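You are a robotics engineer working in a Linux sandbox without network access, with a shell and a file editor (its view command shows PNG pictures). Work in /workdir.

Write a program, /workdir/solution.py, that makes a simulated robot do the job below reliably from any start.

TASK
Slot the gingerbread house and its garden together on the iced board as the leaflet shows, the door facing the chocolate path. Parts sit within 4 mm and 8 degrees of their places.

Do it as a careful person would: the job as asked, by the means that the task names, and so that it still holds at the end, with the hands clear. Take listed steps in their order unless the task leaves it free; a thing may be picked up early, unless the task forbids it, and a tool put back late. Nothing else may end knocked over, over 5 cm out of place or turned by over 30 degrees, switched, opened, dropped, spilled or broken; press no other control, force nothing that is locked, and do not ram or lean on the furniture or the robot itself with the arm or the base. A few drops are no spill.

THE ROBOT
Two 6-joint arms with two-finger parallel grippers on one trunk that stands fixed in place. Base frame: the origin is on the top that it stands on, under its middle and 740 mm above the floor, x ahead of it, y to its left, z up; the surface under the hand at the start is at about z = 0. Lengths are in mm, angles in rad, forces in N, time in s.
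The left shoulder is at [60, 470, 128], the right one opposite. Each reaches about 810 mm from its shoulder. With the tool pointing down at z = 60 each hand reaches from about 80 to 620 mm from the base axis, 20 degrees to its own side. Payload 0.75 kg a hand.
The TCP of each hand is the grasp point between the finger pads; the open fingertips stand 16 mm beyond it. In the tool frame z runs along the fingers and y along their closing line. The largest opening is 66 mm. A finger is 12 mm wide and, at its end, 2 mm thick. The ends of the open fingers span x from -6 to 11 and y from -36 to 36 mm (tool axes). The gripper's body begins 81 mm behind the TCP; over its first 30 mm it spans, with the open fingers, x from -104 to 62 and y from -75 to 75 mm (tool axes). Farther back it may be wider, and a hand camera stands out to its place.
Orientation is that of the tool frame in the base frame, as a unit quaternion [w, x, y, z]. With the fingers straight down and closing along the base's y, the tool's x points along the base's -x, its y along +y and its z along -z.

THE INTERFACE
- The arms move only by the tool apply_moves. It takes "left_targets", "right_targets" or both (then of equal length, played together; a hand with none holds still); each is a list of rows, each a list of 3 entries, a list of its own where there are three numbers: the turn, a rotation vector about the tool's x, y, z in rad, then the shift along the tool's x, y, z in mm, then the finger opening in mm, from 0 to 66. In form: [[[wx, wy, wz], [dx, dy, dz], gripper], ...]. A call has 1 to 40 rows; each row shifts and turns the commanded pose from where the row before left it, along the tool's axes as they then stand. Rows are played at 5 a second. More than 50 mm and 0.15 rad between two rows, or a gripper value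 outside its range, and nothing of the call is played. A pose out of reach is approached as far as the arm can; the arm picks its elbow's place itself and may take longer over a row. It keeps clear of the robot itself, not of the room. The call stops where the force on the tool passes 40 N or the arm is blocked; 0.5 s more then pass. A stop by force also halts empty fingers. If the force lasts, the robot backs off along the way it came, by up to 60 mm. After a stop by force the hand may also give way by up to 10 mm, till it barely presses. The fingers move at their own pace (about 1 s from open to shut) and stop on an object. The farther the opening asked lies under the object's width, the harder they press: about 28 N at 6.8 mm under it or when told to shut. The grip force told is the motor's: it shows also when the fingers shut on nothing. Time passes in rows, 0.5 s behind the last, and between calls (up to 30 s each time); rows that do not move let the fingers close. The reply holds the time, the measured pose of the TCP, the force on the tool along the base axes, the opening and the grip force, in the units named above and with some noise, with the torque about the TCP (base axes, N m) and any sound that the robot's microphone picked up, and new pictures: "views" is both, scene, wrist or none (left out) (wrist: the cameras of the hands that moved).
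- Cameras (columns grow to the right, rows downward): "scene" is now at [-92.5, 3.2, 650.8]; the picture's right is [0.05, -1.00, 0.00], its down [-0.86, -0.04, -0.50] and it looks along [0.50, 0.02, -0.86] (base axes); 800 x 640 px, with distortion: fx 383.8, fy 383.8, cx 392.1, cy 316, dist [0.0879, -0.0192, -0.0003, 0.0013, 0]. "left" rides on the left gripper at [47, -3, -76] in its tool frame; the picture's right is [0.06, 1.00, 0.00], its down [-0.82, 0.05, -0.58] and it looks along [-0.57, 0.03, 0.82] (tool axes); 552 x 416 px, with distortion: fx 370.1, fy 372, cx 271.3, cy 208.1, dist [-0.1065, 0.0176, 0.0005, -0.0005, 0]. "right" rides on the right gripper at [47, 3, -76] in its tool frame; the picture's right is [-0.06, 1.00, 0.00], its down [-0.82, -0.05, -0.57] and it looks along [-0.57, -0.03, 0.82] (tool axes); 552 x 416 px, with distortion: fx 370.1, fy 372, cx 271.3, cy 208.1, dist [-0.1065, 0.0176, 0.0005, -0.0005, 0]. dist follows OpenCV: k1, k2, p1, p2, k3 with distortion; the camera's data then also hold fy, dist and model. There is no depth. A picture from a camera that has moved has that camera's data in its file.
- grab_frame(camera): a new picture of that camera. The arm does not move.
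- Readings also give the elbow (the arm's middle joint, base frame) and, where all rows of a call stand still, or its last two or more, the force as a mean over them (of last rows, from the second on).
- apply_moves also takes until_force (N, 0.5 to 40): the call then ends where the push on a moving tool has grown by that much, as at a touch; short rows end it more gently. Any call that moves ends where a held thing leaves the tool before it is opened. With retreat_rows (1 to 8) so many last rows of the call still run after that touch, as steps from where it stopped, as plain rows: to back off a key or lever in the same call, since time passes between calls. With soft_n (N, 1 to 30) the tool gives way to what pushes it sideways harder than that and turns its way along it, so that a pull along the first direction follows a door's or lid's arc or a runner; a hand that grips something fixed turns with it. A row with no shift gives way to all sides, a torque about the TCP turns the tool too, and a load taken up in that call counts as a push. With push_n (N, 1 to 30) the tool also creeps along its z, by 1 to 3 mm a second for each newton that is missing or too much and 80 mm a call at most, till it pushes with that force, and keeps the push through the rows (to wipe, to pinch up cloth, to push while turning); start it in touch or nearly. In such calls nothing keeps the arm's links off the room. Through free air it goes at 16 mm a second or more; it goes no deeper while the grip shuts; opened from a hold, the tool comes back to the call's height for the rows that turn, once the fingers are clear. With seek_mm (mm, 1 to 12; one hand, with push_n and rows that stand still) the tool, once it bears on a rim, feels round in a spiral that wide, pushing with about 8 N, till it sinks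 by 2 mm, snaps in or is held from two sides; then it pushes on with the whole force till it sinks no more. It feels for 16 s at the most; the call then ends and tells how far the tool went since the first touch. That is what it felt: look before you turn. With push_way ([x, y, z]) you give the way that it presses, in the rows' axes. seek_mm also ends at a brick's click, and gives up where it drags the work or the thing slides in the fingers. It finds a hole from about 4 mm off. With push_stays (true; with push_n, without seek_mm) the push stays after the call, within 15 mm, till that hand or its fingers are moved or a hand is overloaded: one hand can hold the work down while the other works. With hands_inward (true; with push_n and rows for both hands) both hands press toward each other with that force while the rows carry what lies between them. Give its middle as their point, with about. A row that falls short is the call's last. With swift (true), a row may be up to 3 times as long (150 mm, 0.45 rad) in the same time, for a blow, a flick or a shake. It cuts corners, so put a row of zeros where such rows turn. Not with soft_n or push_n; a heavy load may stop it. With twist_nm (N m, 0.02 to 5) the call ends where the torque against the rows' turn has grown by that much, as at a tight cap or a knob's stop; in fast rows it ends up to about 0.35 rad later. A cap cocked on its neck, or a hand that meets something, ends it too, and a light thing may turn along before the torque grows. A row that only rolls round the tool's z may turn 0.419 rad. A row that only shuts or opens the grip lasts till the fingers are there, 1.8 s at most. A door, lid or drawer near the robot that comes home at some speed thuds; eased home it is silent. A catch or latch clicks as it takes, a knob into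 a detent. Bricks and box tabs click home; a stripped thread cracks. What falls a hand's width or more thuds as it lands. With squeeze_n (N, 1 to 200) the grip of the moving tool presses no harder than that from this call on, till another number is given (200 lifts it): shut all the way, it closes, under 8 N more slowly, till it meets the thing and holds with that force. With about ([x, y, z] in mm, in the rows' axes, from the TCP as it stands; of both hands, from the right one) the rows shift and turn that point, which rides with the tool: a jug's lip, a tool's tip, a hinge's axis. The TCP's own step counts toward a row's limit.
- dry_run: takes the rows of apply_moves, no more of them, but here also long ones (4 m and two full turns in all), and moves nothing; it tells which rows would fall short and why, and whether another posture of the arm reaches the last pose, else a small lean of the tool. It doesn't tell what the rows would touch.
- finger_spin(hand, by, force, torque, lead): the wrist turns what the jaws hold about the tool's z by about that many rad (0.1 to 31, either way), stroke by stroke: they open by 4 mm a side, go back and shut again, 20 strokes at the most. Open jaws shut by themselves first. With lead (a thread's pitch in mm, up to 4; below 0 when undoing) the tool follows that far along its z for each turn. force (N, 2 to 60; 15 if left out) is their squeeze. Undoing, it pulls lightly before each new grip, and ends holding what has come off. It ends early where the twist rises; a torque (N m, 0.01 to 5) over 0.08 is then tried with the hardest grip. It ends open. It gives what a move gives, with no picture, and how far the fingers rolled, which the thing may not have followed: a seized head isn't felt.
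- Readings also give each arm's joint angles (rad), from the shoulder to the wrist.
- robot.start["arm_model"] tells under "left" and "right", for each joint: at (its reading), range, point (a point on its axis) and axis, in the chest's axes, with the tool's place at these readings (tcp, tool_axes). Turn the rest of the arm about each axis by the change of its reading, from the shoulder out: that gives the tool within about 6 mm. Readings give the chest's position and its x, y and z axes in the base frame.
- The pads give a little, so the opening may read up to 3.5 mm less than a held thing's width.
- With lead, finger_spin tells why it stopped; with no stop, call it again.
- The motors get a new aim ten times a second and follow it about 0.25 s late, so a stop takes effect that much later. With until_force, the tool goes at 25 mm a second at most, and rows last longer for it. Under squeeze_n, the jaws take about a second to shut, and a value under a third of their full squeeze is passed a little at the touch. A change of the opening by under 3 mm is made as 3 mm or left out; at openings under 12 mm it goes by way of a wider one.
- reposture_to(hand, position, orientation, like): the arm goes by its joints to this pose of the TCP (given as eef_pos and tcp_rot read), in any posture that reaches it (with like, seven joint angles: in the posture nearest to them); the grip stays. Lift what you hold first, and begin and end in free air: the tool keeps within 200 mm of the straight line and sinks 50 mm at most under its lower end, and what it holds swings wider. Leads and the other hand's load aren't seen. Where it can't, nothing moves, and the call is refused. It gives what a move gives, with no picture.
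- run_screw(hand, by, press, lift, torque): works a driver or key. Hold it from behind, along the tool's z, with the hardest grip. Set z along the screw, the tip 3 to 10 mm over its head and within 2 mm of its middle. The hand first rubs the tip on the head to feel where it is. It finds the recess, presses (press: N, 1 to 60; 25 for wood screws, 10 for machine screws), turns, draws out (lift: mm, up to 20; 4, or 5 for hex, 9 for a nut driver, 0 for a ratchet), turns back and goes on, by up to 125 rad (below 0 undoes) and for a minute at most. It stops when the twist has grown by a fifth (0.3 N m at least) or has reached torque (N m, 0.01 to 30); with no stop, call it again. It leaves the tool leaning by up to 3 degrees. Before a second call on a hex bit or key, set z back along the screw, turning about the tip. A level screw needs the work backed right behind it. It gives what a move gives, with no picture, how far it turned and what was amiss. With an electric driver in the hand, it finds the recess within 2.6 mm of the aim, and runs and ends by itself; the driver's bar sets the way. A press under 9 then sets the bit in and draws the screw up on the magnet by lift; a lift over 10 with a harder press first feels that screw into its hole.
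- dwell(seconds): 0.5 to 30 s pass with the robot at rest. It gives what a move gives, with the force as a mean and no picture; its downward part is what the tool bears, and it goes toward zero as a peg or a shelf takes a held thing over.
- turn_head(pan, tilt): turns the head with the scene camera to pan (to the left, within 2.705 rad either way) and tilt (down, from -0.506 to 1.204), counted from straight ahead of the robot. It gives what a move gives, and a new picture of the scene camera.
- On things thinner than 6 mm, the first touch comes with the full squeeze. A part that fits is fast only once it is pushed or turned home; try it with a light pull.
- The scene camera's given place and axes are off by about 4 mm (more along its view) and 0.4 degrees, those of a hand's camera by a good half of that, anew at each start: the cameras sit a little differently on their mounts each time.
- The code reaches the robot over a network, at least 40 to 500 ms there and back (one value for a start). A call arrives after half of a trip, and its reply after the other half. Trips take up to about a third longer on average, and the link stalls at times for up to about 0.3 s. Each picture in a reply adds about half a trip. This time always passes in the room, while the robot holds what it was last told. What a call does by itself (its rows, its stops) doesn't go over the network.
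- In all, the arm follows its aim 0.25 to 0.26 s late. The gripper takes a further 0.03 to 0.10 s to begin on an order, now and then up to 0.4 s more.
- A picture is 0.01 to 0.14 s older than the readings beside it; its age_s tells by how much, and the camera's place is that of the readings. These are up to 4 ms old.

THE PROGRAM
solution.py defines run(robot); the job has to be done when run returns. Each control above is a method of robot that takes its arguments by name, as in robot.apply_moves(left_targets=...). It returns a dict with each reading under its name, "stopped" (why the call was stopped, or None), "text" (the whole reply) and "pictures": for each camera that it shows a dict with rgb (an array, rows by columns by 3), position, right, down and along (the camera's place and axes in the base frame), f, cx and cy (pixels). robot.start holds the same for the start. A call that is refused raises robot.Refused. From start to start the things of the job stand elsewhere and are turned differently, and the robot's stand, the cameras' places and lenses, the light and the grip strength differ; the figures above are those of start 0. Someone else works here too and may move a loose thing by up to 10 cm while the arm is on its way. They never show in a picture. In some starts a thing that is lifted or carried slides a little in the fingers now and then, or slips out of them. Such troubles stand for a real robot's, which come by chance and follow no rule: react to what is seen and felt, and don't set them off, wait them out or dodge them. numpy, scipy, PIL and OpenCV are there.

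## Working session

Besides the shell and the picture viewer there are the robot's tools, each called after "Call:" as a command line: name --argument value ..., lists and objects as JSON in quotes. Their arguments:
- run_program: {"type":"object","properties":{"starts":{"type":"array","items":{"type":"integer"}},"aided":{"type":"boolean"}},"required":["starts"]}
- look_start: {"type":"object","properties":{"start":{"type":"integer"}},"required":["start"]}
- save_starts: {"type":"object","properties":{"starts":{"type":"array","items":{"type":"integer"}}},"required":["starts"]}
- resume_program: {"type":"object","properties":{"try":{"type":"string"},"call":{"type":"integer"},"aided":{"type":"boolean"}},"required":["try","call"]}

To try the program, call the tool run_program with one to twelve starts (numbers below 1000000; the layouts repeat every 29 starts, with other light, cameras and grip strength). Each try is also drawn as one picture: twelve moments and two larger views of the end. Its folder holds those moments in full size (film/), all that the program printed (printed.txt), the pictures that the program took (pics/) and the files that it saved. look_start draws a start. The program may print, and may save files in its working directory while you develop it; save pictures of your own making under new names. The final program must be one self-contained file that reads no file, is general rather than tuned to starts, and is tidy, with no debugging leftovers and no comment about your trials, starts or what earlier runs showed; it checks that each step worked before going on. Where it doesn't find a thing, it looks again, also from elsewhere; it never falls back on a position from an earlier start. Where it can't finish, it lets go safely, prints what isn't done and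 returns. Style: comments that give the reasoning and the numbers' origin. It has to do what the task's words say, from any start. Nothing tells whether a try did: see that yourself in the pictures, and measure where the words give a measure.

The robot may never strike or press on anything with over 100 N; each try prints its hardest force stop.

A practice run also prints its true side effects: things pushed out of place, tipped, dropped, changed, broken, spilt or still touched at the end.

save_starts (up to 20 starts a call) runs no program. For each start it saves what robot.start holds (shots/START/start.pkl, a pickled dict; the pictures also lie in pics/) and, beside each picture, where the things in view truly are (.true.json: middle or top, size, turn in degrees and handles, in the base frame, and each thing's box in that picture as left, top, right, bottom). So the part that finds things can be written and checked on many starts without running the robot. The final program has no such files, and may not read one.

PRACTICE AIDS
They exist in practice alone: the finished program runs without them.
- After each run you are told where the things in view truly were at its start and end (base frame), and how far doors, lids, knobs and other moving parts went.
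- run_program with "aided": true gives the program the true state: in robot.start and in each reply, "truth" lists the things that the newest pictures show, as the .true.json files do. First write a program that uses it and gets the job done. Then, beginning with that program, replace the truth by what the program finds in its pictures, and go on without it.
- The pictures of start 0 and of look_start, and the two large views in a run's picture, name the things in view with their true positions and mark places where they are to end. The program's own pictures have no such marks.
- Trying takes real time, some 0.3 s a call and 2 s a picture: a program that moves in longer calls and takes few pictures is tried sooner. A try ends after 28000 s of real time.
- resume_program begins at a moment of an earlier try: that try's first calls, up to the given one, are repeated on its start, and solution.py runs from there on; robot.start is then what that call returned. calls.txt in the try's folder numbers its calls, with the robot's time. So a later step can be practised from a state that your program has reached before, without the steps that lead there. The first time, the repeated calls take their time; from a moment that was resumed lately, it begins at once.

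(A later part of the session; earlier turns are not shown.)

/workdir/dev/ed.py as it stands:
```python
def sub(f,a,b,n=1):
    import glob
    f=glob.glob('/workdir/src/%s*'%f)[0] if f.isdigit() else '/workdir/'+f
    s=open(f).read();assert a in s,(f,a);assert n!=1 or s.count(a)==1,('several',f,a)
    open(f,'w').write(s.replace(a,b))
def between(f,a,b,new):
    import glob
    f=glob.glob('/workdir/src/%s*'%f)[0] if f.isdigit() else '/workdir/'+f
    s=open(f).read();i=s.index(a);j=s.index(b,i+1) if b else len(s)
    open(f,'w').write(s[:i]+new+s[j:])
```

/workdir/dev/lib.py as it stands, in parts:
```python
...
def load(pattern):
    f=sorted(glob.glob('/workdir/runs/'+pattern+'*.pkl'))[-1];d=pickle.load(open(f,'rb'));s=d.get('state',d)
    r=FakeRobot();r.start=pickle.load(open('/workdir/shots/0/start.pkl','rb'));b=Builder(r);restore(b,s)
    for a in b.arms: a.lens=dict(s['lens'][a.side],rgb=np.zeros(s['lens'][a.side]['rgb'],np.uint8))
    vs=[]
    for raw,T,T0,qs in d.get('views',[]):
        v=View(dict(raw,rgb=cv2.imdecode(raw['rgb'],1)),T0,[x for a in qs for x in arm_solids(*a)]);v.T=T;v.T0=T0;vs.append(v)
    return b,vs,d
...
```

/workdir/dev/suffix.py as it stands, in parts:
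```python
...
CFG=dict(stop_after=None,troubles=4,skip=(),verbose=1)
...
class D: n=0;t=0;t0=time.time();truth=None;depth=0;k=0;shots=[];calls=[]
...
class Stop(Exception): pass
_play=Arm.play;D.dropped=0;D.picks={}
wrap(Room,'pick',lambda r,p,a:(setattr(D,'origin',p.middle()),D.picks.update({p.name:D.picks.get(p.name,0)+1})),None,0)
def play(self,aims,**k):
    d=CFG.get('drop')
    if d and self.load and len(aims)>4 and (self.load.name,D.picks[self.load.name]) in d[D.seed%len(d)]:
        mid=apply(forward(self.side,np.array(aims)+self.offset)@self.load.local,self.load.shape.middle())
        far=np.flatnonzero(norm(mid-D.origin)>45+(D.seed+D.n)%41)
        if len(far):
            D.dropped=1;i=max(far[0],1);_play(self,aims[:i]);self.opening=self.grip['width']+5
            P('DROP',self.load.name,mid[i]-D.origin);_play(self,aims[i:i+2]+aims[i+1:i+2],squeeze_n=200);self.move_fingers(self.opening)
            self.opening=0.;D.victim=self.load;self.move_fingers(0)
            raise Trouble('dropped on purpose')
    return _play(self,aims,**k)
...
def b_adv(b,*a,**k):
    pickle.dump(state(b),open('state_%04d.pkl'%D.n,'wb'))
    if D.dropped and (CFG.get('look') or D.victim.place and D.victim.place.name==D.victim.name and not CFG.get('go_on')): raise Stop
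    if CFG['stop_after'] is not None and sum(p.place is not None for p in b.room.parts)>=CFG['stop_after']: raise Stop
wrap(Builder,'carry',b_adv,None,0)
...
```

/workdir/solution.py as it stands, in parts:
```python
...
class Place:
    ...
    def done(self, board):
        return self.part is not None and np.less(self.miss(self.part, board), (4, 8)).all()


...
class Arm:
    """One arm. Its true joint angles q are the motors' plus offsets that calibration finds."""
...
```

```bash
cd /workdir && cat src/80_job.py
```

```text
# --------------------------------------------------------------------------- building

IN_HAND = (3, 1.5, 3), (3, 5, 3)        # mm and degrees by which a part may have moved in the fingers
HOPS = [(0, 0), (0, 0), (0, 1.5), (0, -1.5), (1.5, 0), (-1.5, 0)]     # mm aside for each try at a slot


class Descent:
    """A held part's way down into its place, by the latest measure of both."""

    def __init__(self, arm, place, board):
        self.arm, self.part, self.place, self.board = arm, arm.load, place, board
        self.up, self.top = place.up(place.goal(board)), place.depth + HOVER
        self.brink = min(self.top - 6, place.entry + 12)        # the height at which it is lined up

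    def point(self):
        return apply(self.part.local, self.place.point)

    def tool(self, height, move=np.eye(4)):
        """The tool's pose with the part so high over its place, and moved so in its own axes."""
        return shift(height * self.up) @ self.place.goal(self.board) @ move @ inverse(self.part.local)

    def miss(self):
        return self.arm.miss(self.tool(0), self.point())

    def rise_to(self, height):
        self.arm.slide(shift((height + self.miss() @ self.up) * self.up) @ self.arm.T, self.point(), self.up, 7)

    def sink(self, height, move):
        return self.arm.slide(self.tool(height, move), self.point(), -self.up, 5, self.place.entry - height)

    def straight(self, aside):
        self.arm.settle(self.tool(self.brink, aside), self.point(), self.up)
        self.sink(0, aside)

    def corner_first(self, aside, tilt):
        """A slot leaves 0.5 mm at each end. A long foot that meets the bevel there swings in the fingers toward
        that end and jams. So the low corner goes 4 mm below the bevel, 2.5 mm from its end, and then up against it."""
        arm, point, height = self.arm, self.point(), SLOT_DEPTH - BEVEL
        sense, drop = np.sign(tilt), self.part.kind.foot / 2 * np.sin(abs(tilt) * DEG)
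        short, long = (aside @ shift(along * sense * X) @ spin(Y, tilt) for along in (-2, 1.5))
        arm.settle(self.tool(self.brink, short), point, self.up)
        if arm.slide(self.tool(height, short), point, -self.up, 5, BEVEL + drop) > 2.5:
            return
        arm.slide(self.tool(height, long), point, sense * self.place.goal(self.board)[:3, 0], 3)
        # As the part comes level the hand turns on by 3 mm at the foot, which keeps the corner against that end.
        pinch = apply(inverse(self.part.local), PINCH)

        def swing(share):
            return shift(pinch) @ pose(rot(Y, -3 * share * sense / pinch[2])) @ shift(-pinch)

        def levelled(share):
            return aside @ shift((1.5 - share) * sense * X) @ spin(Y, (1 - share) * tilt) @ swing(share)

        ends = np.array([self.tool(height, long), self.tool(4, levelled(1))])
        turns = norm(turn_of(inverse(ends[0]) @ ends[1])), np.ptp(solve_joints(arm.side, ends), axis=0).max()
        for share in np.linspace(0, 1, int(max(turns[0] / 2, turns[1] / 3) / DEG) + 2)[1:]:     # 2 degrees, or 3 in a joint
            arm.nudge(self.tool(height + share * (4 - height), levelled(share)), point, self.up, 0)
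        self.sink(0, levelled(1))
        self.part.T = self.part.T @ inverse(swing(1))


class Builder(Team):
    """Takes parts and slots them in."""

    def stand_off(self, arm, tool, least, opening, solids):
        """How far back along its axis the hand begins or ends a straight run to tool:
        least mm, or up to 42 more where that is farther from other things."""
        backs = least + np.arange(0, 43, 6)
        q = solve_joints(arm.side, tool @ shift(np.outer(-backs, Z)))
        gap = np.where(joint_room(q) > 0, clearance(arm.side, q, opening, solids), -FAR)
        passable = np.minimum.accumulate(gap) >= min(gap[0], 6) - 1
        return backs[np.argmax(np.minimum(gap, 22) * passable - 99 * ~passable)]

    def opening_for(self, arm, part, grip):
        """As wide as the neighbours and the part's own notches allow, so that the fingers pass it with room to spare."""
        tools, solids = part.T @ grip["T"] @ shift(np.outer([0, -0.5, -1], grip["back"] * Z)), self.obstacles(arm, part)
        options = np.minimum(grip["width"] + SPARE + np.array([0, 3, 6, 10]), 66)
        gap = [min(clearance(arm.side, solve_joints(arm.side, tools), opening, solids).min(),
                   gaps(hand_at(tools, opening), 0, part.solids()).min()) for opening in options]
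        return options[np.argmax(gap + options / 100)]

    def take(self, arm, part, grip):
        """Looks at a resting part from close by, grips it and lifts it."""
        room, tool = self.room, part.T @ grip["T"]
        self.make_way(arm, solve_joints(arm.side, np.array([tool, shift(lift_of(part)) @ tool])))
        opening = self.opening_for(arm, part, grip)
        back = self.stand_off(arm, tool, grip["back"], opening, self.obstacles(arm))
        self.go(arm, solve_joints(arm.side, tool @ shift(-back * Z)), opening)
        views = [self.look(arm)]
        if part.parent in (room.rack, room.tray):
            room.refit(views, part.parent)
        if not self.pinpoint(views, part, shift(part.middle()), (2.5, 2.5, 1), 2.5):
            room.lose(part)
            raise Trouble(f"the {part.name} is not where it was")
        # Beside a flat part the fingertips go right down to the ground, and may well meet it early.
        flat = part.kind.lies(part.T)
        tool = shift(-2.5 * flat * Z) @ part.T @ grip["T"]
        way, lift, arm.grip = tool[:3, 2], lift_of(part), grip
        arm.settle(tool @ shift(-back * Z), PINCH, way)
        if arm.slide(tool, PINCH, way, 10, grip["back"] - 8) < 4 + 5 * flat:
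            arm.grasp(grip["width"])
        if not grip["width"] - 4.5 < arm.gap < grip["width"] + 3:
            arm.set_opening(opening)
            self.back_off(arm)
            raise Trouble(f"the fingers missed the {part.name}")
        room.pick(part, arm)
        if arm.slide(shift(lift) @ arm.T, PINCH, unit(lift), 7) > HOVER - 3:
            self.let_go(arm)
            raise Trouble(f"the {part.name} does not come free")

    def let_go(self, arm):
        part, arm.load = arm.load, None
        self.room.note(part)
        grip = arm.grip.copy()
        grip["T"] = inverse(part.T) @ arm.T
        arm.set_opening(self.opening_for(arm, part, grip))
        self.back_off(arm)

    def back_off(self, arm):
        """Draws the open fingers straight back from a part."""
        back = self.stand_off(arm, arm.T, arm.grip["back"], arm.opening, self.obstacles(arm))
        arm.slide(arm.T @ shift(-back * Z), PINCH, -arm.T[:3, 2], 10)
        arm.grip = None

    def measure(self, views, part, place, frame, shifts, turns):
        """Finds the part and those it sits on, all relative to the board as the same pictures show it.
        A camera that does not see the board may be some mm astray, so it is first lined up by the part."""
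        room, anchors = self.room, place.bearers()
        firm = [view for view in views if self.register(view)] or list(views)
        doubts = [camera_doubt(view) for view in firm] + [Doubt(a, shift(a.middle()), 0.7, 0.7) for a in anchors]
        if anchors:
            fit(firm, [room.board] + anchors, room.things(), doubts)
        if not self.pinpoint(firm, part, frame, shifts, turns):
            return False
        loose = [view for view in views if view not in firm and self.line_up(view, part)]
        firm, doubts = firm + loose, doubts + [Doubt(view, view.T, 3, 0.3) for view in loose]
        fit(firm, [part, room.board] + anchors, room.things(), doubts + [Doubt(part, frame, shifts, turns)])
        return True

    def watch(self, arm, part, place, count, keep_clear, shifts, turns):
        """Measures a part at its place by this hand's picture and count of the other hand's, or more if need be."""
        landmarks = [self.room.board] + place.bearers()
        frame = arm.T @ shift(PINCH) if arm.load else shift(part.middle())
        views = [self.look(arm)]
        for more in (count, 1, 1):
            views = self.observe(self.other(arm), part, more, landmarks, views, keep_clear)
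            if self.measure(views, part, place, frame, shifts, turns):
                return
        raise Trouble(f"the {part.name} is not seen where it should be")

    def tilt_for(self, way):
        """The tilt in degrees, to the roomier side, that puts the corners of a long foot
        up to 8.6 mm apart in height; 0 where the part is to go in straight."""
        arm, part, place = way.arm, way.part, way.place
        pinch = apply(inverse(part.local), PINCH)
        if place.flat or place.anchors or part.kind.foot < 40 or arm.grip["width"] != 8 or pinch[2] < 25:
            return 0
        tilts = np.array([-1, 1]) * min(8.6 / part.kind.foot / DEG, 8)
        q = solve_joints(arm.side, way.tool(SLOT_DEPTH - BEVEL, spin(Y, tilts)))
        space = np.minimum(clearance(arm.side, q, arm.gap, solids_of(self.room.things(part))), 100 * joint_room(q) + 6)
        # Near a straight elbow or wrist, joints have to undo each other's moves, and the foot would lurch in the slot.
        space *= (q[:, 2] > 1) & (q[:, 4] > 0.55)
        return tilts[space.argmax()] * (space.max() > 1)

    def insert(self, arm, place):
        """Holds the part over its place, has the other hand look at it from two sides, and lowers it."""
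        room, part = self.room, arm.load
        goal = place.goal(room.board)
        costs = place_costs(arm.side, part.kind, goal, place, arm.held_by(), solids_of(room.things(part)), 0.06)
        if np.isinf(costs).all():
            raise Trouble(f"the {part.name} cannot be put there by this grip")
        part.T = part.T @ part.kind.turns[costs.argmin()]
        way = Descent(arm, place, room.board)
        tilt = self.tilt_for(way)
        course = solve_joints(arm.side, np.array([way.tool(way.top), way.tool(0), way.tool(way.brink, spin(Y, tilt)),
                                                  way.tool(0) @ shift(-(arm.grip["back"] + 30) * Z)]))
        self.make_way(arm, course)
        self.go(arm, course[0])
        sweep = [solid for q in course[1:] for solid in arm_solids(arm.side, q, arm.gap + 17)] + part.solids(goal)
        self.watch(arm, part, place, 2, sweep, *IN_HAND)
        try:
            entered = False
            for attempt, hop in enumerate(HOPS):
                aside = shift(np.r_[hop, 0] * (not place.flat))
                if entered:
                    way.sink(0, np.eye(4))
                elif tilt and attempt % 2 == 0:
                    way.corner_first(aside, tilt)
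                else:
                    way.straight(aside)
                self.watch(arm, part, place, 1, sweep, 1.5, 3)
                # Where try after try ends alike, the measure is more likely to be off than the part.
                short = way.miss() @ -way.up
                if short < min(2 + 2 * attempt, 4.5) and norm(way.miss()) < (4 + attempt if place in room.places else 8):
                    break
                # Once it has entered, it may only have slid in the fingers.
                entered = not entered and short < place.entry - 4 and arm.askew(way.tool(0)) < 3.5
                if not entered:
                    way.rise_to(way.brink)
                    self.watch(arm, part, place, 2, sweep, 1.5, 3)
            else:
                raise Trouble(f"the {part.name} does not go in")
        except Trouble:
            way.rise_to(way.top)
            raise
        self.let_go(arm)
        if not self.measure([self.look(arm), self.look(self.other(arm))], part, place, shift(part.middle()), 1.5, 2):
            room.lose(part)
            raise Trouble(f"the {part.name} did not stay where it was put")
        room.note(part)

    def find_in_hand(self, arm):
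        """Seeks the held part, also however it may have swung about the pinch, and tells if it was seen.
        The arms may disagree by some mm, so each guess is judged with the other one's camera lined up by it."""
        part, pinch, others = arm.load, arm.T @ shift(PINCH), self.room.things(arm.load)
        views = self.observe(self.other(arm), part, 2, views=[self.look(arm)], distances=(200, 260))
        moves = shift(grid(np.arange(-12, 13, 4), [0], np.arange(-12, 25, 4)))[:, None] @ spin(Y, np.arange(0, 360, 6))
        rolls = spin(Z, np.arange(0, 180, 30) if part.name == "lollipop" else [0])
        poses = ((pinch @ moves @ inverse(pinch) @ part.T).reshape(-1, 1, 4, 4) @ rolls).reshape(-1, 4, 4)
        before, results = part.T, []
        hunt(views, part, others, poses, 2.5, 5, np.inf)
        for favour, part.T in ((0.05, before), (0, part.T)):
            own, *helpers = map(copy.copy, views)
            locate([own], part, others, Doubt(part, pinch, *IN_HAND))
            doubts = [Doubt(view, view.T, 3, 0.3) for view in helpers if self.line_up(view, part)]
            fit([own, *helpers], [part], others, doubts + [Doubt(part, pinch, *IN_HAND)])
            results.append((joint_support([own, *helpers], part, others) + favour, part.T))
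        support, T = max(results, key=lambda result: result[0])
        part.T = T if support > 0.52 else before
        return support > 0.52

    def dangle(self, arm):
        """A pinch on the rim may let a large part swing down, so that is lifted by its whole length and looked at."""
        length = norm(apply(arm.load.local, arm.load.shape.skin) - PINCH).max()
        q = solve_joints(arm.side, shift(np.linspace(0 * Z, length * Z, 6)) @ arm.T)
        arm.travel(q[:2 + np.logical_and.accumulate(joint_room(q[2:]) > 0).sum()])
        if not self.find_in_hand(arm):
            raise Trouble(f"the {arm.load.name} is not seen in the hand")

    def lay_down(self, arm):
        """Lowers whatever the hand holds to 2 mm over open table, and lets go."""
        solids = self.obstacles(arm)
        spots = grid(np.arange(110, 540, 25), np.arange(-360, 361, 30), [30])
        free = gaps(spots[:, None], 50, solids + FURNITURE[1:] + SHOULDER_ZONES)
        tools = pose(rot(Z, np.arange(4) * np.pi / 2) @ np.diag([-1., 1, -1]), spots[:, None] + 110 * Z)
        high, low = (solve_joints(arm.side, shift(-down * Z) @ tools).reshape(-1, 6) for down in (0, 120))
        cost = norm((high - arm.q) * LEVER) / 50 - np.repeat(free, 4)
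        best = np.argmin(np.where(np.minimum(joint_room(high), joint_room(low)) > 0.05, cost, np.inf))
        self.go(arm, high[best])
        lowest = min(apply(arm.load.T, arm.load.shape.skin)[:, 2].min(), apply(arm.T, FINGER_TIP)[:, 2].min())
        arm.slide(shift((2 - lowest) * Z) @ arm.T, PINCH, -Z, 5)
        self.room.lose(arm.load)
        arm.load = arm.grip = None
        arm.set_opening(66)
        arm.travel([arm.q, high[best]])

    def dislodge(self, part):
        """Makes room round a lying part that no grip gets at, and tells if there was a way to try that."""
        room = self.room
        shove = find_shove(room, part)
        stroke = find_sweep(room, part) if shove is NO_STROKE else shove
        if stroke is NO_STROKE:
            return False
        arm, down, way = self.arms[stroke.side == "right"], stroke.tool[:3, 2], unit(stroke.move)
        self.go(arm, solve_joints(arm.side, stroke.tool @ shift(-60 * Z)), 0)
        arm.settle(stroke.tool @ shift(-60 * Z), PINCH, down)
        try:
            arrived = arm.slide(stroke.tool, PINCH, down, 8, 22) < 4
            if arrived and stroke is shove:
                # The tray takes more force than small steps build up, so this is one move.
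                start = arm.T
                room.shoves.append(way)
                arm.travel(solve_joints(arm.side, shift(np.linspace(0, stroke.move, 5)) @ start))
                room.tray.T = shift((-arm.miss(start, PINCH) @ way - 4) * way) @ room.tray.T
            elif arrived:
                arm.slide(shift(stroke.move) @ stroke.tool, PINCH, way, 10)
        finally:
            arm.slide(shift(-4 * way) @ arm.T, PINCH, -way, 4)
            arm.slide(arm.T @ shift(-60 * Z), PINCH, -down, 10)
            room.lose(part)
        return True

    def carry(self, place, parts, aside=False):
        """Takes the handiest of these parts one leg along its route to the place."""
        held = [arm.load for arm in self.arms if arm.load]
        routes = [(find_route(self.room, part, place, aside), part) for part in held or parts]
        route, part = min(routes, key=lambda option: option[0].cost, default=(NO_ROUTE, None))
        if route is NO_ROUTE:
            if held:
                self.lay_down(part.holder())
            elif not any(self.dislodge(part) for part in parts if part.kind.lies(part.T)):
                for part in parts:
                    if not part.place:      # it may lie otherwise than it seemed to, so it is looked at anew
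                        self.room.lose(part)
                raise Stuck(f"no {place.name} can be brought to its place")
            return self.survey()
        arm = self.arms[route.side == "right"]
        if not held:
            self.take(arm, part, route.grip)
            if part.kind.can_lie and arm.grip["width"] > 8 and twisting(part.kind, part.T, arm.T) > 1.2:
                return self.dangle(arm)
        self.insert(arm, route.target)

    def recover(self):
        """Gets the hands out of wherever they stopped and looks at everything anew."""
        for arm in self.arms:
            if arm.load:
                arm.rest(5)
                if arm.gap < arm.grip["width"] / 2:
                    self.room.lose(arm.load)
                    arm.load = None
            if arm.grip is not None and not arm.load:
                arm.set_opening(min(max(arm.opening, arm.grip["width"] + SPARE), 66))
                self.back_off(arm)
        self.find_fittings()
        for arm in self.arms:
            if arm.load and not self.find_in_hand(arm):
                self.lay_down(arm)
        self.survey()

    def persist(self, finished, step):
        """Repeats a step till its aim is reached or it has gone wrong four times, and ends with empty hands.
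        Being stuck counts twice, since only a fresh look can mend that."""
        troubles, upset = 0, False
        for _ in range(12):
            try:
                if upset or self.misplaced(self.overview()):
                    self.recover()
                upset = False
                if troubles >= 4:
                    for arm in self.arms:
                        if arm.load:
                            self.lay_down(arm)
                    return
                if not finished():
                    step()
                if finished():
                    return
            except Trouble as trouble:
                print(f"Trying again: {trouble}.")
                troubles, upset = troubles + 1 + isinstance(trouble, Stuck), True

    def clear_board(self):
        """Lollipops that have fallen on or beside the board are laid aside while a hand can still get at them."""
        room = self.room
        place = next(place for place in room.places if place.name == "lollipop")

        def strays():
            return [part for part in room.parts if part.name == place.name and part.known and room.in_the_way(part)]

        for count in reversed(range(len(strays()))):
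            self.persist(lambda: len(strays()) <= count, lambda: self.carry(place, strays(), aside=True))

    def fill(self, place):
        room = self.room
        earlier = room.places[:room.places.index(place)]

        def spares():
            return [part for part in room.parts if part.name == place.name and part.known and part.place not in earlier]

        # A part that bears others stays where it is.
        self.persist(lambda: place.done(room.board) or not place.ready() or place.part and room.bears(place),
                     lambda: self.carry(place, [place.part] if place.part else spares()))

    def inspect(self):
        """Measures all that is on the board once more, since later work may have knocked it.
        Each part has to be in two pictures; what seems amiss in them gets three closer ones."""
        room, views = self.room, []
        for place in [place for place in room.places if place.part]:
            part = place.part
            sights = [view for view in views if len(view.visible_marks(part, room.things())) > 30][-3:]
            for count, distances, doubt in ((2 - len(sights), (230, 290), 1.5), (3, (150, 210), 3)):
                if count > 0:
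                    sights = self.observe(self.nearest_arm(part.middle()), part, count, [room.board], sights, (), distances)
                    views += [view for view in sights if view not in views]
                seen = self.measure(sights, part, place, shift(part.middle()), doubt, 1.5 * doubt)
                if seen and place.done(room.board):
                    break
            else:
                if seen:
                    room.note(part)
                elif not room.bears(place) and sum(view.support(part, room.things())[1] for view in sights) > 60:
                    room.lose(part)

    def build(self):
        """Goes through the leaflet, and again for what could not be done or has come undone, while that helps."""
        room, built = self.room, None
        retry(self.begin)
        retry(self.survey)
        room.put_in_order()
        self.clear_board()
        for _ in range(3):
            for step in room.steps:
                for place in 2 * step:      # what was hemmed in may be free once the rest of its step is done
                    if not place.done(room.board):
                        self.fill(place)
            retry(self.recover)
            retry(self.inspect)
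            before, built = built, sum(place.done(room.board) for place in room.places)
            if built in (before, len(room.places)):
                return

    def withdraw(self):
        """Ends with empty hands, well clear of the work."""
        for arm in self.arms:
            with contextlib.suppress(Trouble):
                if arm.load:
                    retry(self.lay_down, arm)
                retry(self.go, arm, PARK[arm.side], 66)


def retry(step, *arguments):
    for _ in range(2):
        try:
            return step(*arguments)
        except Trouble as trouble:
            print(f"Trying again: {trouble}.")
    return step(*arguments)


def run(robot):
    builder = Builder(robot)
    try:
        builder.build()
    except Trouble as trouble:
        print(f"Giving up: {trouble}.")
    builder.withdraw()
    missing = [place.name for place in builder.room.places if not place.done(builder.room.board)]
    print("Not in place: " + ", ".join(missing) + "." if missing else "The house and its garden are built.")
```

```bash
cd /workdir && cat src/50_arm.py
```

```text
# --------------------------------------------------------------------------- moving

SQUEEZE = 7.9       # N; under 8 N the fingers close slowly, and the small biscuits crack at a little over 20
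LEVER = np.array([450., 450, 350, 150, 200, 80])        # about how far each joint moves the hand, in mm per rad
BAND_SPREAD = np.array([6, 14, 10, 6, 8, 6]) / 1000     # how much the dead band varies with posture and load


def extent(side, a, b):
    """How far the tool shifts and turns from joint angles a to b, at its fastest rate."""
    T = forward(side, np.linspace(a, b, 9))
    steps = inverse(T[:-1]) @ T[1:]
    return 8 * norm(steps[:, :3, 3]).max(), max(8 * norm(turn_of(steps)).max(), np.abs(b - a).max())


def dead_band(q):
    """By how much a joint's aim has to lead it before it gives way, backward and forward. This is
    friction as the readings show it, lopsided by the weight that shoulder and elbow carry."""
    reach = UPPER_ARM[0] * np.cos(q[1]) + UPPER_ARM[2] * np.sin(q[1]) + FOREARM * np.sin(q[1] + q[2])
    return np.array([[-3.2, -0.095 * reach, -12.5, -3, -4, -3], [3.2, -3, 0.5, 3, 4.3, 2.5]]) / 1000


class Arm:
    """One arm. Its true joint angles q are the motors' plus offsets that calibration finds."""

    def __init__(self, robot, side, both):
        self.robot, self.side, self.both = robot, side, both
        self.lens = robot.start["pictures"][side]
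        self.camera = self.mount = inverse(read_tool(robot.start, side)) @ camera_pose(self.lens)
        self.offset, self.opening = np.zeros(6), 66.0
        self.load = self.grip = None
        self.margin = 35.0      # till it is calibrated, the hand may be 25 mm from where it is read
        self.read(robot.start)
        self.aim, self.band = self.motors, dead_band(self.q)

    def read(self, reply):
        self.motors = read_joints(reply, self.side)
        self.gap, self.squeeze = reply[self.side + "_finger_gap"], reply[self.side + "_finger_force"]
        self.upthrust = reply[self.side + "_ft_force"][2]
        self.q = self.motors + self.offset
        self.T = forward(self.side, self.q)

    def solids(self):
        return arm_solids(self.side, self.q, self.gap + 5 * bool(self.load))       # the fingers' roots spread under load

    def clearance(self, q, solids):
        cargo = None if self.load is None else apply(self.load.local, self.load.shape.skin)
        return clearance(self.side, q, self.gap + 2 if self.load else self.opening, solids, cargo)

    def held_by(self):
        """The grip as it has turned out, in an array of one."""
        grips = np.array([self.grip])
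        grips["T"], grips["cost"] = inverse(self.load.local), 0
        return grips

    def call(self, control, **arguments):
        try:
            reply = control(**arguments)
        except self.robot.Refused as refusal:
            raise Trouble(f"a move was refused: {refusal}") from refusal
        for arm in self.both:
            arm.read(reply)
        return reply

    def rezero(self, step=0.0):
        """Rows count from the commanded pose, which no reading tells and which drifts by a millimetre every few
        hundred rows. This sets it anew, to where the joints rest or a step from there; if refused, it stays as it is."""
        aim = self.motors + step + dead_band(self.q + step).mean(0)
        T = forward(self.side, aim)
        x, y, z, w = Rotation.from_matrix(T[:3, :3]).as_quat()
        with contextlib.suppress(Trouble):
            self.call(self.robot.reposture_to, hand=self.side, position=T[:3, 3].tolist(), orientation=[w, x, y, z],
                      like=np.insert(aim * JOINT_SIGN[self.side], 2, 0).tolist())
            self.aim, self.band = aim, dead_band(self.q)

    def play(self, aims, **options):
        """Commands these motor angles, one in each row."""
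        for chunk in np.array_split(aims, 1 + (len(aims) - 1) // 40):
            T = forward(self.side, np.vstack([self.aim, chunk]))
            rows = [[turn_of(step).round(8).tolist(), step[:3, 3].round(6).tolist(), self.opening]
                    for step in inverse(T[:-1]) @ T[1:]]
            reply = self.call(self.robot.apply_moves, **{self.side + "_targets": rows}, **options)
            self.aim = chunk[-1]
            if reply["stopped"] or "out of reach" in reply["text"]:
                self.aim = self.motors
                self.rezero()
                raise Trouble(f"the {self.side} arm stopped: {reply['stopped'] or 'out of reach'}")
        return reply

    def rest(self, rows, **options):
        """Aims at the middle of the dead band, where the joints do not creep."""
        return self.play([self.motors + self.band.mean(0)] * rows, **options)

    def move_fingers(self, opening, squeeze=SQUEEZE):
        self.opening = float(opening)
        self.play([self.aim], squeeze_n=squeeze)
        self.call(self.robot.dwell, seconds=1)

    def set_opening(self, opening):
        if abs(opening - self.opening) > 0.1:
            self.rest(1)
            self.move_fingers(opening)

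    def grasp(self, width):
        """Under 12 mm the fingers close in steps of some 4 mm till they press hard enough, and on biscuit one step
        too many doubles the force. So they first stop 1.45 to 1.85 mm short of the part, with the limit on the squeeze
        lifted, since they hunt under it; they scatter over 2 mm, so this takes several goes. From there one step gives
        7 to 15 N. From nearer a strong gripper can crack a small biscuit, and from farther a second step may follow."""
        wide = min(self.opening, width + 8)
        self.rest(1)
        for attempt in range(40 * (width < 12)):
            if attempt:
                self.move_fingers(wide)
            self.move_fingers(width + 3.5)
            if self.squeeze > 5 and self.gap > width + 4.5:
                raise Trouble("there is something thicker between the fingers")
            self.move_fingers(width + 1.5, 200)
            if 1.45 - attempt / 200 < self.gap - width < 1.85:      # the reading has steps of up to 0.4 mm
                break
            if attempt == 39:
                raise Trouble("the fingers do not stop where they are told")
        self.move_fingers(0)

    def travel(self, path, **options):
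        """Follows straight lines in joint space, at up to 150 mm/s, easing into each corner."""
        aims = []
        for a, b in zip(path, path[1:]):
            distance, turn = extent(self.side, a, b)
            count = int(max(distance / 30, turn / 0.12)) + 3
            pace = np.minimum(np.minimum(np.arange(count) + 1, count - np.arange(count)), 3)
            forward_share = np.clip(0.5 + (b - a) / 0.04, 0, 1)
            for q in a + np.outer(np.cumsum(pace) / pace.sum(), b - a):
                back, ahead = dead_band(q)
                aims.append(q - self.offset + back + (ahead - back) * forward_share)
        self.play(aims + aims[-1:], **options)
        self.band = dead_band(self.q)

    def miss(self, goal, point):
        return apply(goal, point) - apply(self.T, point)

    def askew(self, goal):
        return norm(turn_of(inverse(self.T) @ goal)) / DEG

    def nudge(self, goal, point, way, play):
        """One small step toward a tool pose. The robot ignores turns under about 0.6 degrees, so while the
        tool is within play degrees, the three big joints alone keep point (tool axes) on its line along way."""
        step = solve_joints(self.side, goal) - self.q
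        J = jacobian(self.side, self.q)
        J[:3] += np.cross(J[3:].T, self.T[:3, :3] @ point).T
        if self.askew(goal) < play:
            miss = self.miss(goal, point)
            onward = (miss @ way) * way
            step = np.linalg.solve(J, np.r_[onward, 0, 0, 0])
            step[:3] += np.linalg.solve(J[:3, :3], miss - onward)
        step /= max(np.abs(step).max() / 0.07, norm(J[:3] @ step) / 15, 1)
        moving, side = np.abs(step) * (norm(J[:3].T) + 60) > 0.3, ((step > 0).astype(int), np.arange(6))
        self.play([self.motors + step * moving + np.where(moving, self.band[side], self.band.mean(0))])
        # The lead that is left over hints at the right one for the next step that way.
        self.band[side] += 0.4 * moving * (self.aim - self.motors - self.band[side])
        self.band = np.clip(self.band, dead_band(self.q) - BAND_SPREAD, dead_band(self.q) + BAND_SPREAD)

    def settle(self, goal, point, way):
        """Brings point near to its goal, above all across way, the direction in which it will go on."""
        if norm(self.miss(goal, point)) > 10 or self.askew(goal) > 3:
            self.travel([self.q, solve_joints(self.side, goal)])
        self.rezero()
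        for _ in range(6):
            miss = self.miss(goal, point)
            if norm(np.cross(miss, way)) < 1.5 and abs(miss @ way) < 3 and self.askew(goal) < 1.2:
                break
            self.nudge(goal, point, way, 0.7)

    def slide(self, goal, point, way, pace, entry=np.inf):
        """Goes along way to goal in steps of pace mm, keeping point on its line, and tells how far short it ended.
        Something has to find its way in entry mm before the goal, so it waits there till it is lined up.
        It gives up after three steps in vain, and sooner where it bears down: 4 N of the reading are
        friction, a part slips into its slot at under 10, and a roof panel cracks at about 20."""
        stalls = strain = waits = 0
        for _ in range(int(2 * abs(self.miss(goal, point) @ way) / pace) + 20):
            miss = self.miss(goal, point)
            left = miss @ way
            if left < 0.6 or stalls == 3 or strain > 4:
                break
            step = min(left, max(left / 3, 2.0), 2.0 if stalls else pace)
            if left > entry and left - step < entry + 2.5:
                lined_up = norm(np.cross(miss, way)) < 0.6 + 0.08 * waits and self.askew(goal) < 1 + 0.1 * waits
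                step = min(left, 4.5) if lined_up and left < entry + 4.5 else left - entry - 2.5
                waits += 1
            self.nudge(shift((step - left) * way) @ goal, point, way, 0.7 if left > entry else 1.5)
            made = left - self.miss(goal, point) @ way
            stalls = (stalls + 1) * (made < 0.3 * step and (step >= 2 or left < entry))
            strain = (strain + self.upthrust - 10) * (self.upthrust > 10 and way[2] < -0.5 and made < 0.6 * step)
        if stalls or strain:
            self.band = dead_band(self.q)
        return self.miss(goal, point) @ way
```

```bash
cd /workdir && grep -n "^CFG" solution.py; cat mk.sh; for d in runs/102*; do echo $d; grep -E "DROP" $d/printed.txt | head -1;  grep -E "finished" $d/printed.txt; done; grep -v '^$' runs/102_start18/printed.txt | sed -n '/LOSE roof/,$p' | head -40 | cut -c1-200
```

```text
2447:CFG=dict(stop_after=None,troubles=4,skip=(),verbose=1)
2448:CFG.update(verbose=0,go_on=1,troubles=14,drop=[[('roof panel',1),('tree',1),('snowman',1)],[('roof panel',2),('chimney',1),('man',1)],[('roof panel',1),('tree',2),('snowman',1)],[('roof panel',2),('chimney',1),('tree',1)],[('roof panel',1),('man',1),('lollipop',2)],[('roof panel',2),('chimney',1),('tree',2)],[('roof panel',1),('snowman',1),('lollipop',1)],[('roof panel',2),('chimney',1),('man',1)]])
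#!/bin/bash
# mk.sh final | mk.sh "python dict updates"
cd /workdir; cat src/[1-8]*.py > solution.py
if [ "$1" != final ]; then sed "s/^#CFG/CFG.update($1)/" dev/suffix.py >> solution.py; fi
python3 -c "import ast;ast.parse(open('solution.py').read())"; wc -l solution.py
runs/102_start16
 540 1029  800s    DROP roof panel [11.1 24.5 70.6]
 625 1164  845s  finished
runs/102_start18
 465  758  621s    DROP roof panel [ 3.   0.  56.7]
1040 1490 1030s  finished
runs/102_start19
 443  748  622s    DROP roof panel [20.6 33.2 81.3]
 528  866  669s  finished
runs/102_start20
 812 1373  973s    DROP roof panel [ 6.2 46.4 67.9]
 897 1502 1019s  finished
runs/102_start30
 831 1292  884s    DROP roof panel [ 37.6 -17.8  86.8]
1123 1696 1094s  finished
runs/102_start31
 782 1228  865s    DROP roof panel [ 0.9 49.  82.7]
 861 1340  901s  finished
runs/102_start35
 876 1640 1000s    DROP roof panel [22.4  1.8 78.8]
 955 1776 1046s  finished
runs/102_start37
 606  963  752s    DROP roof panel [19.8 24.1 56.3]
 854 1316  931s  finished
 489  791  634s   LOSE roof panel
 492  795  635s   open right from 0.0/16 to 26.9/0
 500  805  641s   fitting board True [259.5  44.5] -14.7 0.84/662
 500  805  641s   fitting leaflet True [ 525.2 -271.6] -94.4 0.67/639
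 500  805  641s   fitting rack True [355. 395.] -92.4 0.70/625
 500  805  641s   fitting tray True [ 364.8 -196.1] -90.1 0.61/506
 501  807  643s   fitting board True [259.5  44.5] -14.7 0.84/662
 501  807  643s   fitting leaflet True [ 525.2 -271.6] -94.4 0.67/639
 501  807  644s   fitting rack True [355. 395.] -92.4 0.70/625
 501  807  644s   fitting tray True [ 364.8 -196.1] -90.1 0.61/506
 501  807  644s   overview
 501  807  644s   identify at [ 382.5 -327.5   15. ]
 508  825  658s    find roof panel 0.78 [ 379.3 -324.9   29.1] est-true [ 0.3  2.1 -2.9] tilt 0/0 yaw 1/1 6s
 509  833  661s  overview
 509  833  662s  route roof panel right 2.5 [50.  0. 20.] w20 z[ 0.2 -0.4 -0.9] b30  1s
 509  833  662s  route roof panel right 2.6 [50.  0. 20.] w20 z[ 0.2 -0.4 -0.9] b30  1s
 509  833  662s  TAKE right roof panel [50.  0. 20.] w20 z[ 0.2 -0.4 -0.9] b30
 514  846  668s   pin roof panel True 0.72/342 moved [ 1.3 -1.8  0.9] [-0.1  0.1  0.4] est-true [ 1.6  0.4 -1.9] tilt 0/0 yaw 1/1
 534  863  676s   GRASP right w20.0 in 3: from 36.2 to 18.7/6
 543  870  680s  INSERT right roof panel [ -0.8  35.  142.4]
 552  892  697s    pin roof panel True  moved [-1.5 -3.2 -3.1] [-0.5 -1.9  0.5] est-true [-1.9 -3.3 -3. ] tilt 38/36 yaw 166/165
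 552  892  697s   measured 0.54/239 0.76/392 0.75/385 board 0.15/2 0.98/87 0.99/2 off goal [-17.7   0.8  21.2] [-1.1 -0.9  0.9] miss 27.8 1.4 cams 6.5 0.3 0.7
 568  906  711s    pin roof panel True  moved [ 0.  -1.4  0.5] [-2.7 -1.1 -1.5] est-true [-2.6 -5.4 -2.5] tilt 37/36 yaw 165/163
 568  906  711s   measured 0.57/233 0.74/368 board 0.99/1 0.99/37 off goal [-1.5 -1.2  0.7] [-2.4 -0.3 -1.6] miss 2.0 3.4 cams 7.4 0.6
 571  910  714s   open right from 18.7/6 to 36.7/0
 579  916  718s    pin roof panel True  moved [ 1.3  1.6 -0.9] [2.1 0.2 2.1] est-true [-1.  -2.8 -1. ] tilt 36/36 yaw 165/165
 579  916  718s   measured 0.73/320 0.73/454 board 0.98/17 0.99/38 off goal [ 0.1  1.6 -0.3] [-0.  -0.1  0.9] miss 1.8 0.4 cams 2.5 0.4
 580  918  719s  overview
 580  918  720s  route roof panel left 2.6 [50.  0. 20.] w20 z[ 0.2 -0.4 -0.9] b30  0s
 580  918  720s  route roof panel right 2.6 [50.  0. 20.] w20 z[ 0.   0.5 -0.9] b30  0s
 580  918  720s  TAKE right roof panel [50.  0. 20.] w20 z[ 0.   0.5 -0.9] b30
 582  926  723s   pin roof panel True 0.70/275 moved [ 0.  -3.  -0.8] [-1.   0.1  0.4] est-true [ 0.8  0.3 -2.4] tilt 0/0 yaw 1/0
 597  940  733s   GRASP right w20.0 in 3: from 36.7 to 18.7/6
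 605  946  738s  INSERT right roof panel [  0.8  35.  142.4]
 611  961  752s    pin roof panel True  moved [-3.2 -4.8 -4.1] [-1.   0.6  0.5] est-true [-3.5 -4.1 -5.2] tilt 36/36 yaw -17/-17
 611  961  753s   measured 0.56/187 0.74/379 0.73/419 board 0.02/16 0.78/26 0.95/57 off goal [ 16.5 -12.1  19.2] [-1.1  0.4 -0.7] miss 27.6 1.4 cams 6.8 2.2 2.2
 630  979  773s    pin roof panel True  moved [-1.9 -1.2 -0.1] [ 0.2 -0.   0.7] est-true [-4.2 -4.2 -2.7] tilt 36/36 yaw -15/-15
 630  979  773s   measured 0.67/191 0.69/414 board 0.02/6 0.98/39 off goal [-2.7 -1.2  0.7] [-0.   0.1  0.1] miss 3.6 0.1 cams 7.9 0.3
 633  983  776s   open right from 18.7/6 to 36.7/0
 642  990  780s    pin roof panel True  moved [ 3.1  2.4 -1.5] [-0.  -0.3 -0.2] est-true [-2.1 -1.9 -1.2] tilt 36/36 yaw -15/-15
```

```bash
cd /workdir && cat > tmp/e.py <<'EOF'
from ed import *
sub('dev/suffix.py',"in d[D.seed%len(d)]:\n","in d[D.seed%len(d)] and (self.load.name,D.picks[self.load.name]) not in D.done:\n")
sub('dev/suffix.py',"D.dropped=1;i=max","D.dropped=1;D.done.add((self.load.name,D.picks[self.load.name]));i=max")
sub('dev/suffix.py',"_play=Arm.play;D.dropped=0;","_play=Arm.play;D.done=set();D.dropped=0;")
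sub('dev/suffix.py',"    if CFG['stop_after'] is not None and","    if D.n>CFG.get('calls',9999): raise Stop\n    if CFG['stop_after'] is not None and")
EOF
./py tmp/e.py && ./mk.sh "verbose=0,go_on=1,troubles=12,calls=1900,skip=('fence',),drop=[[('roof panel',1),('tree',1),('snowman',1)],[('roof panel',2),('chimney',1),('man',1)],[('roof panel',1),('tree',2),('snowman',1)],[('roof panel',2),('chimney',1),('tree',1)],[('roof panel',1),('man',1),('lollipop',2)],[('roof panel',2),('chimney',1),('tree',2)],[('roof panel',1),('snowman',1),('lollipop',1)],[('roof panel',2),('chimney',1),('man',1)]]"; grep -n "D.done" solution.py | cut -c1-200
```

```text
2613 solution.py
2553:_play=Arm.play;D.done=set();D.dropped=0;D.picks={}
2557:    if d and self.load and len(aims)>4 and (self.load.name,D.picks[self.load.name]) in d[D.seed%len(d)] and (self.load.name,D.picks[self.load.name]) not in D.done:
2561:            D.dropped=1;D.done.add((self.load.name,D.picks[self.load.name]));i=max(far[0],1);_play(self,aims[:i]);self.opening=self.grip['width']+5
```

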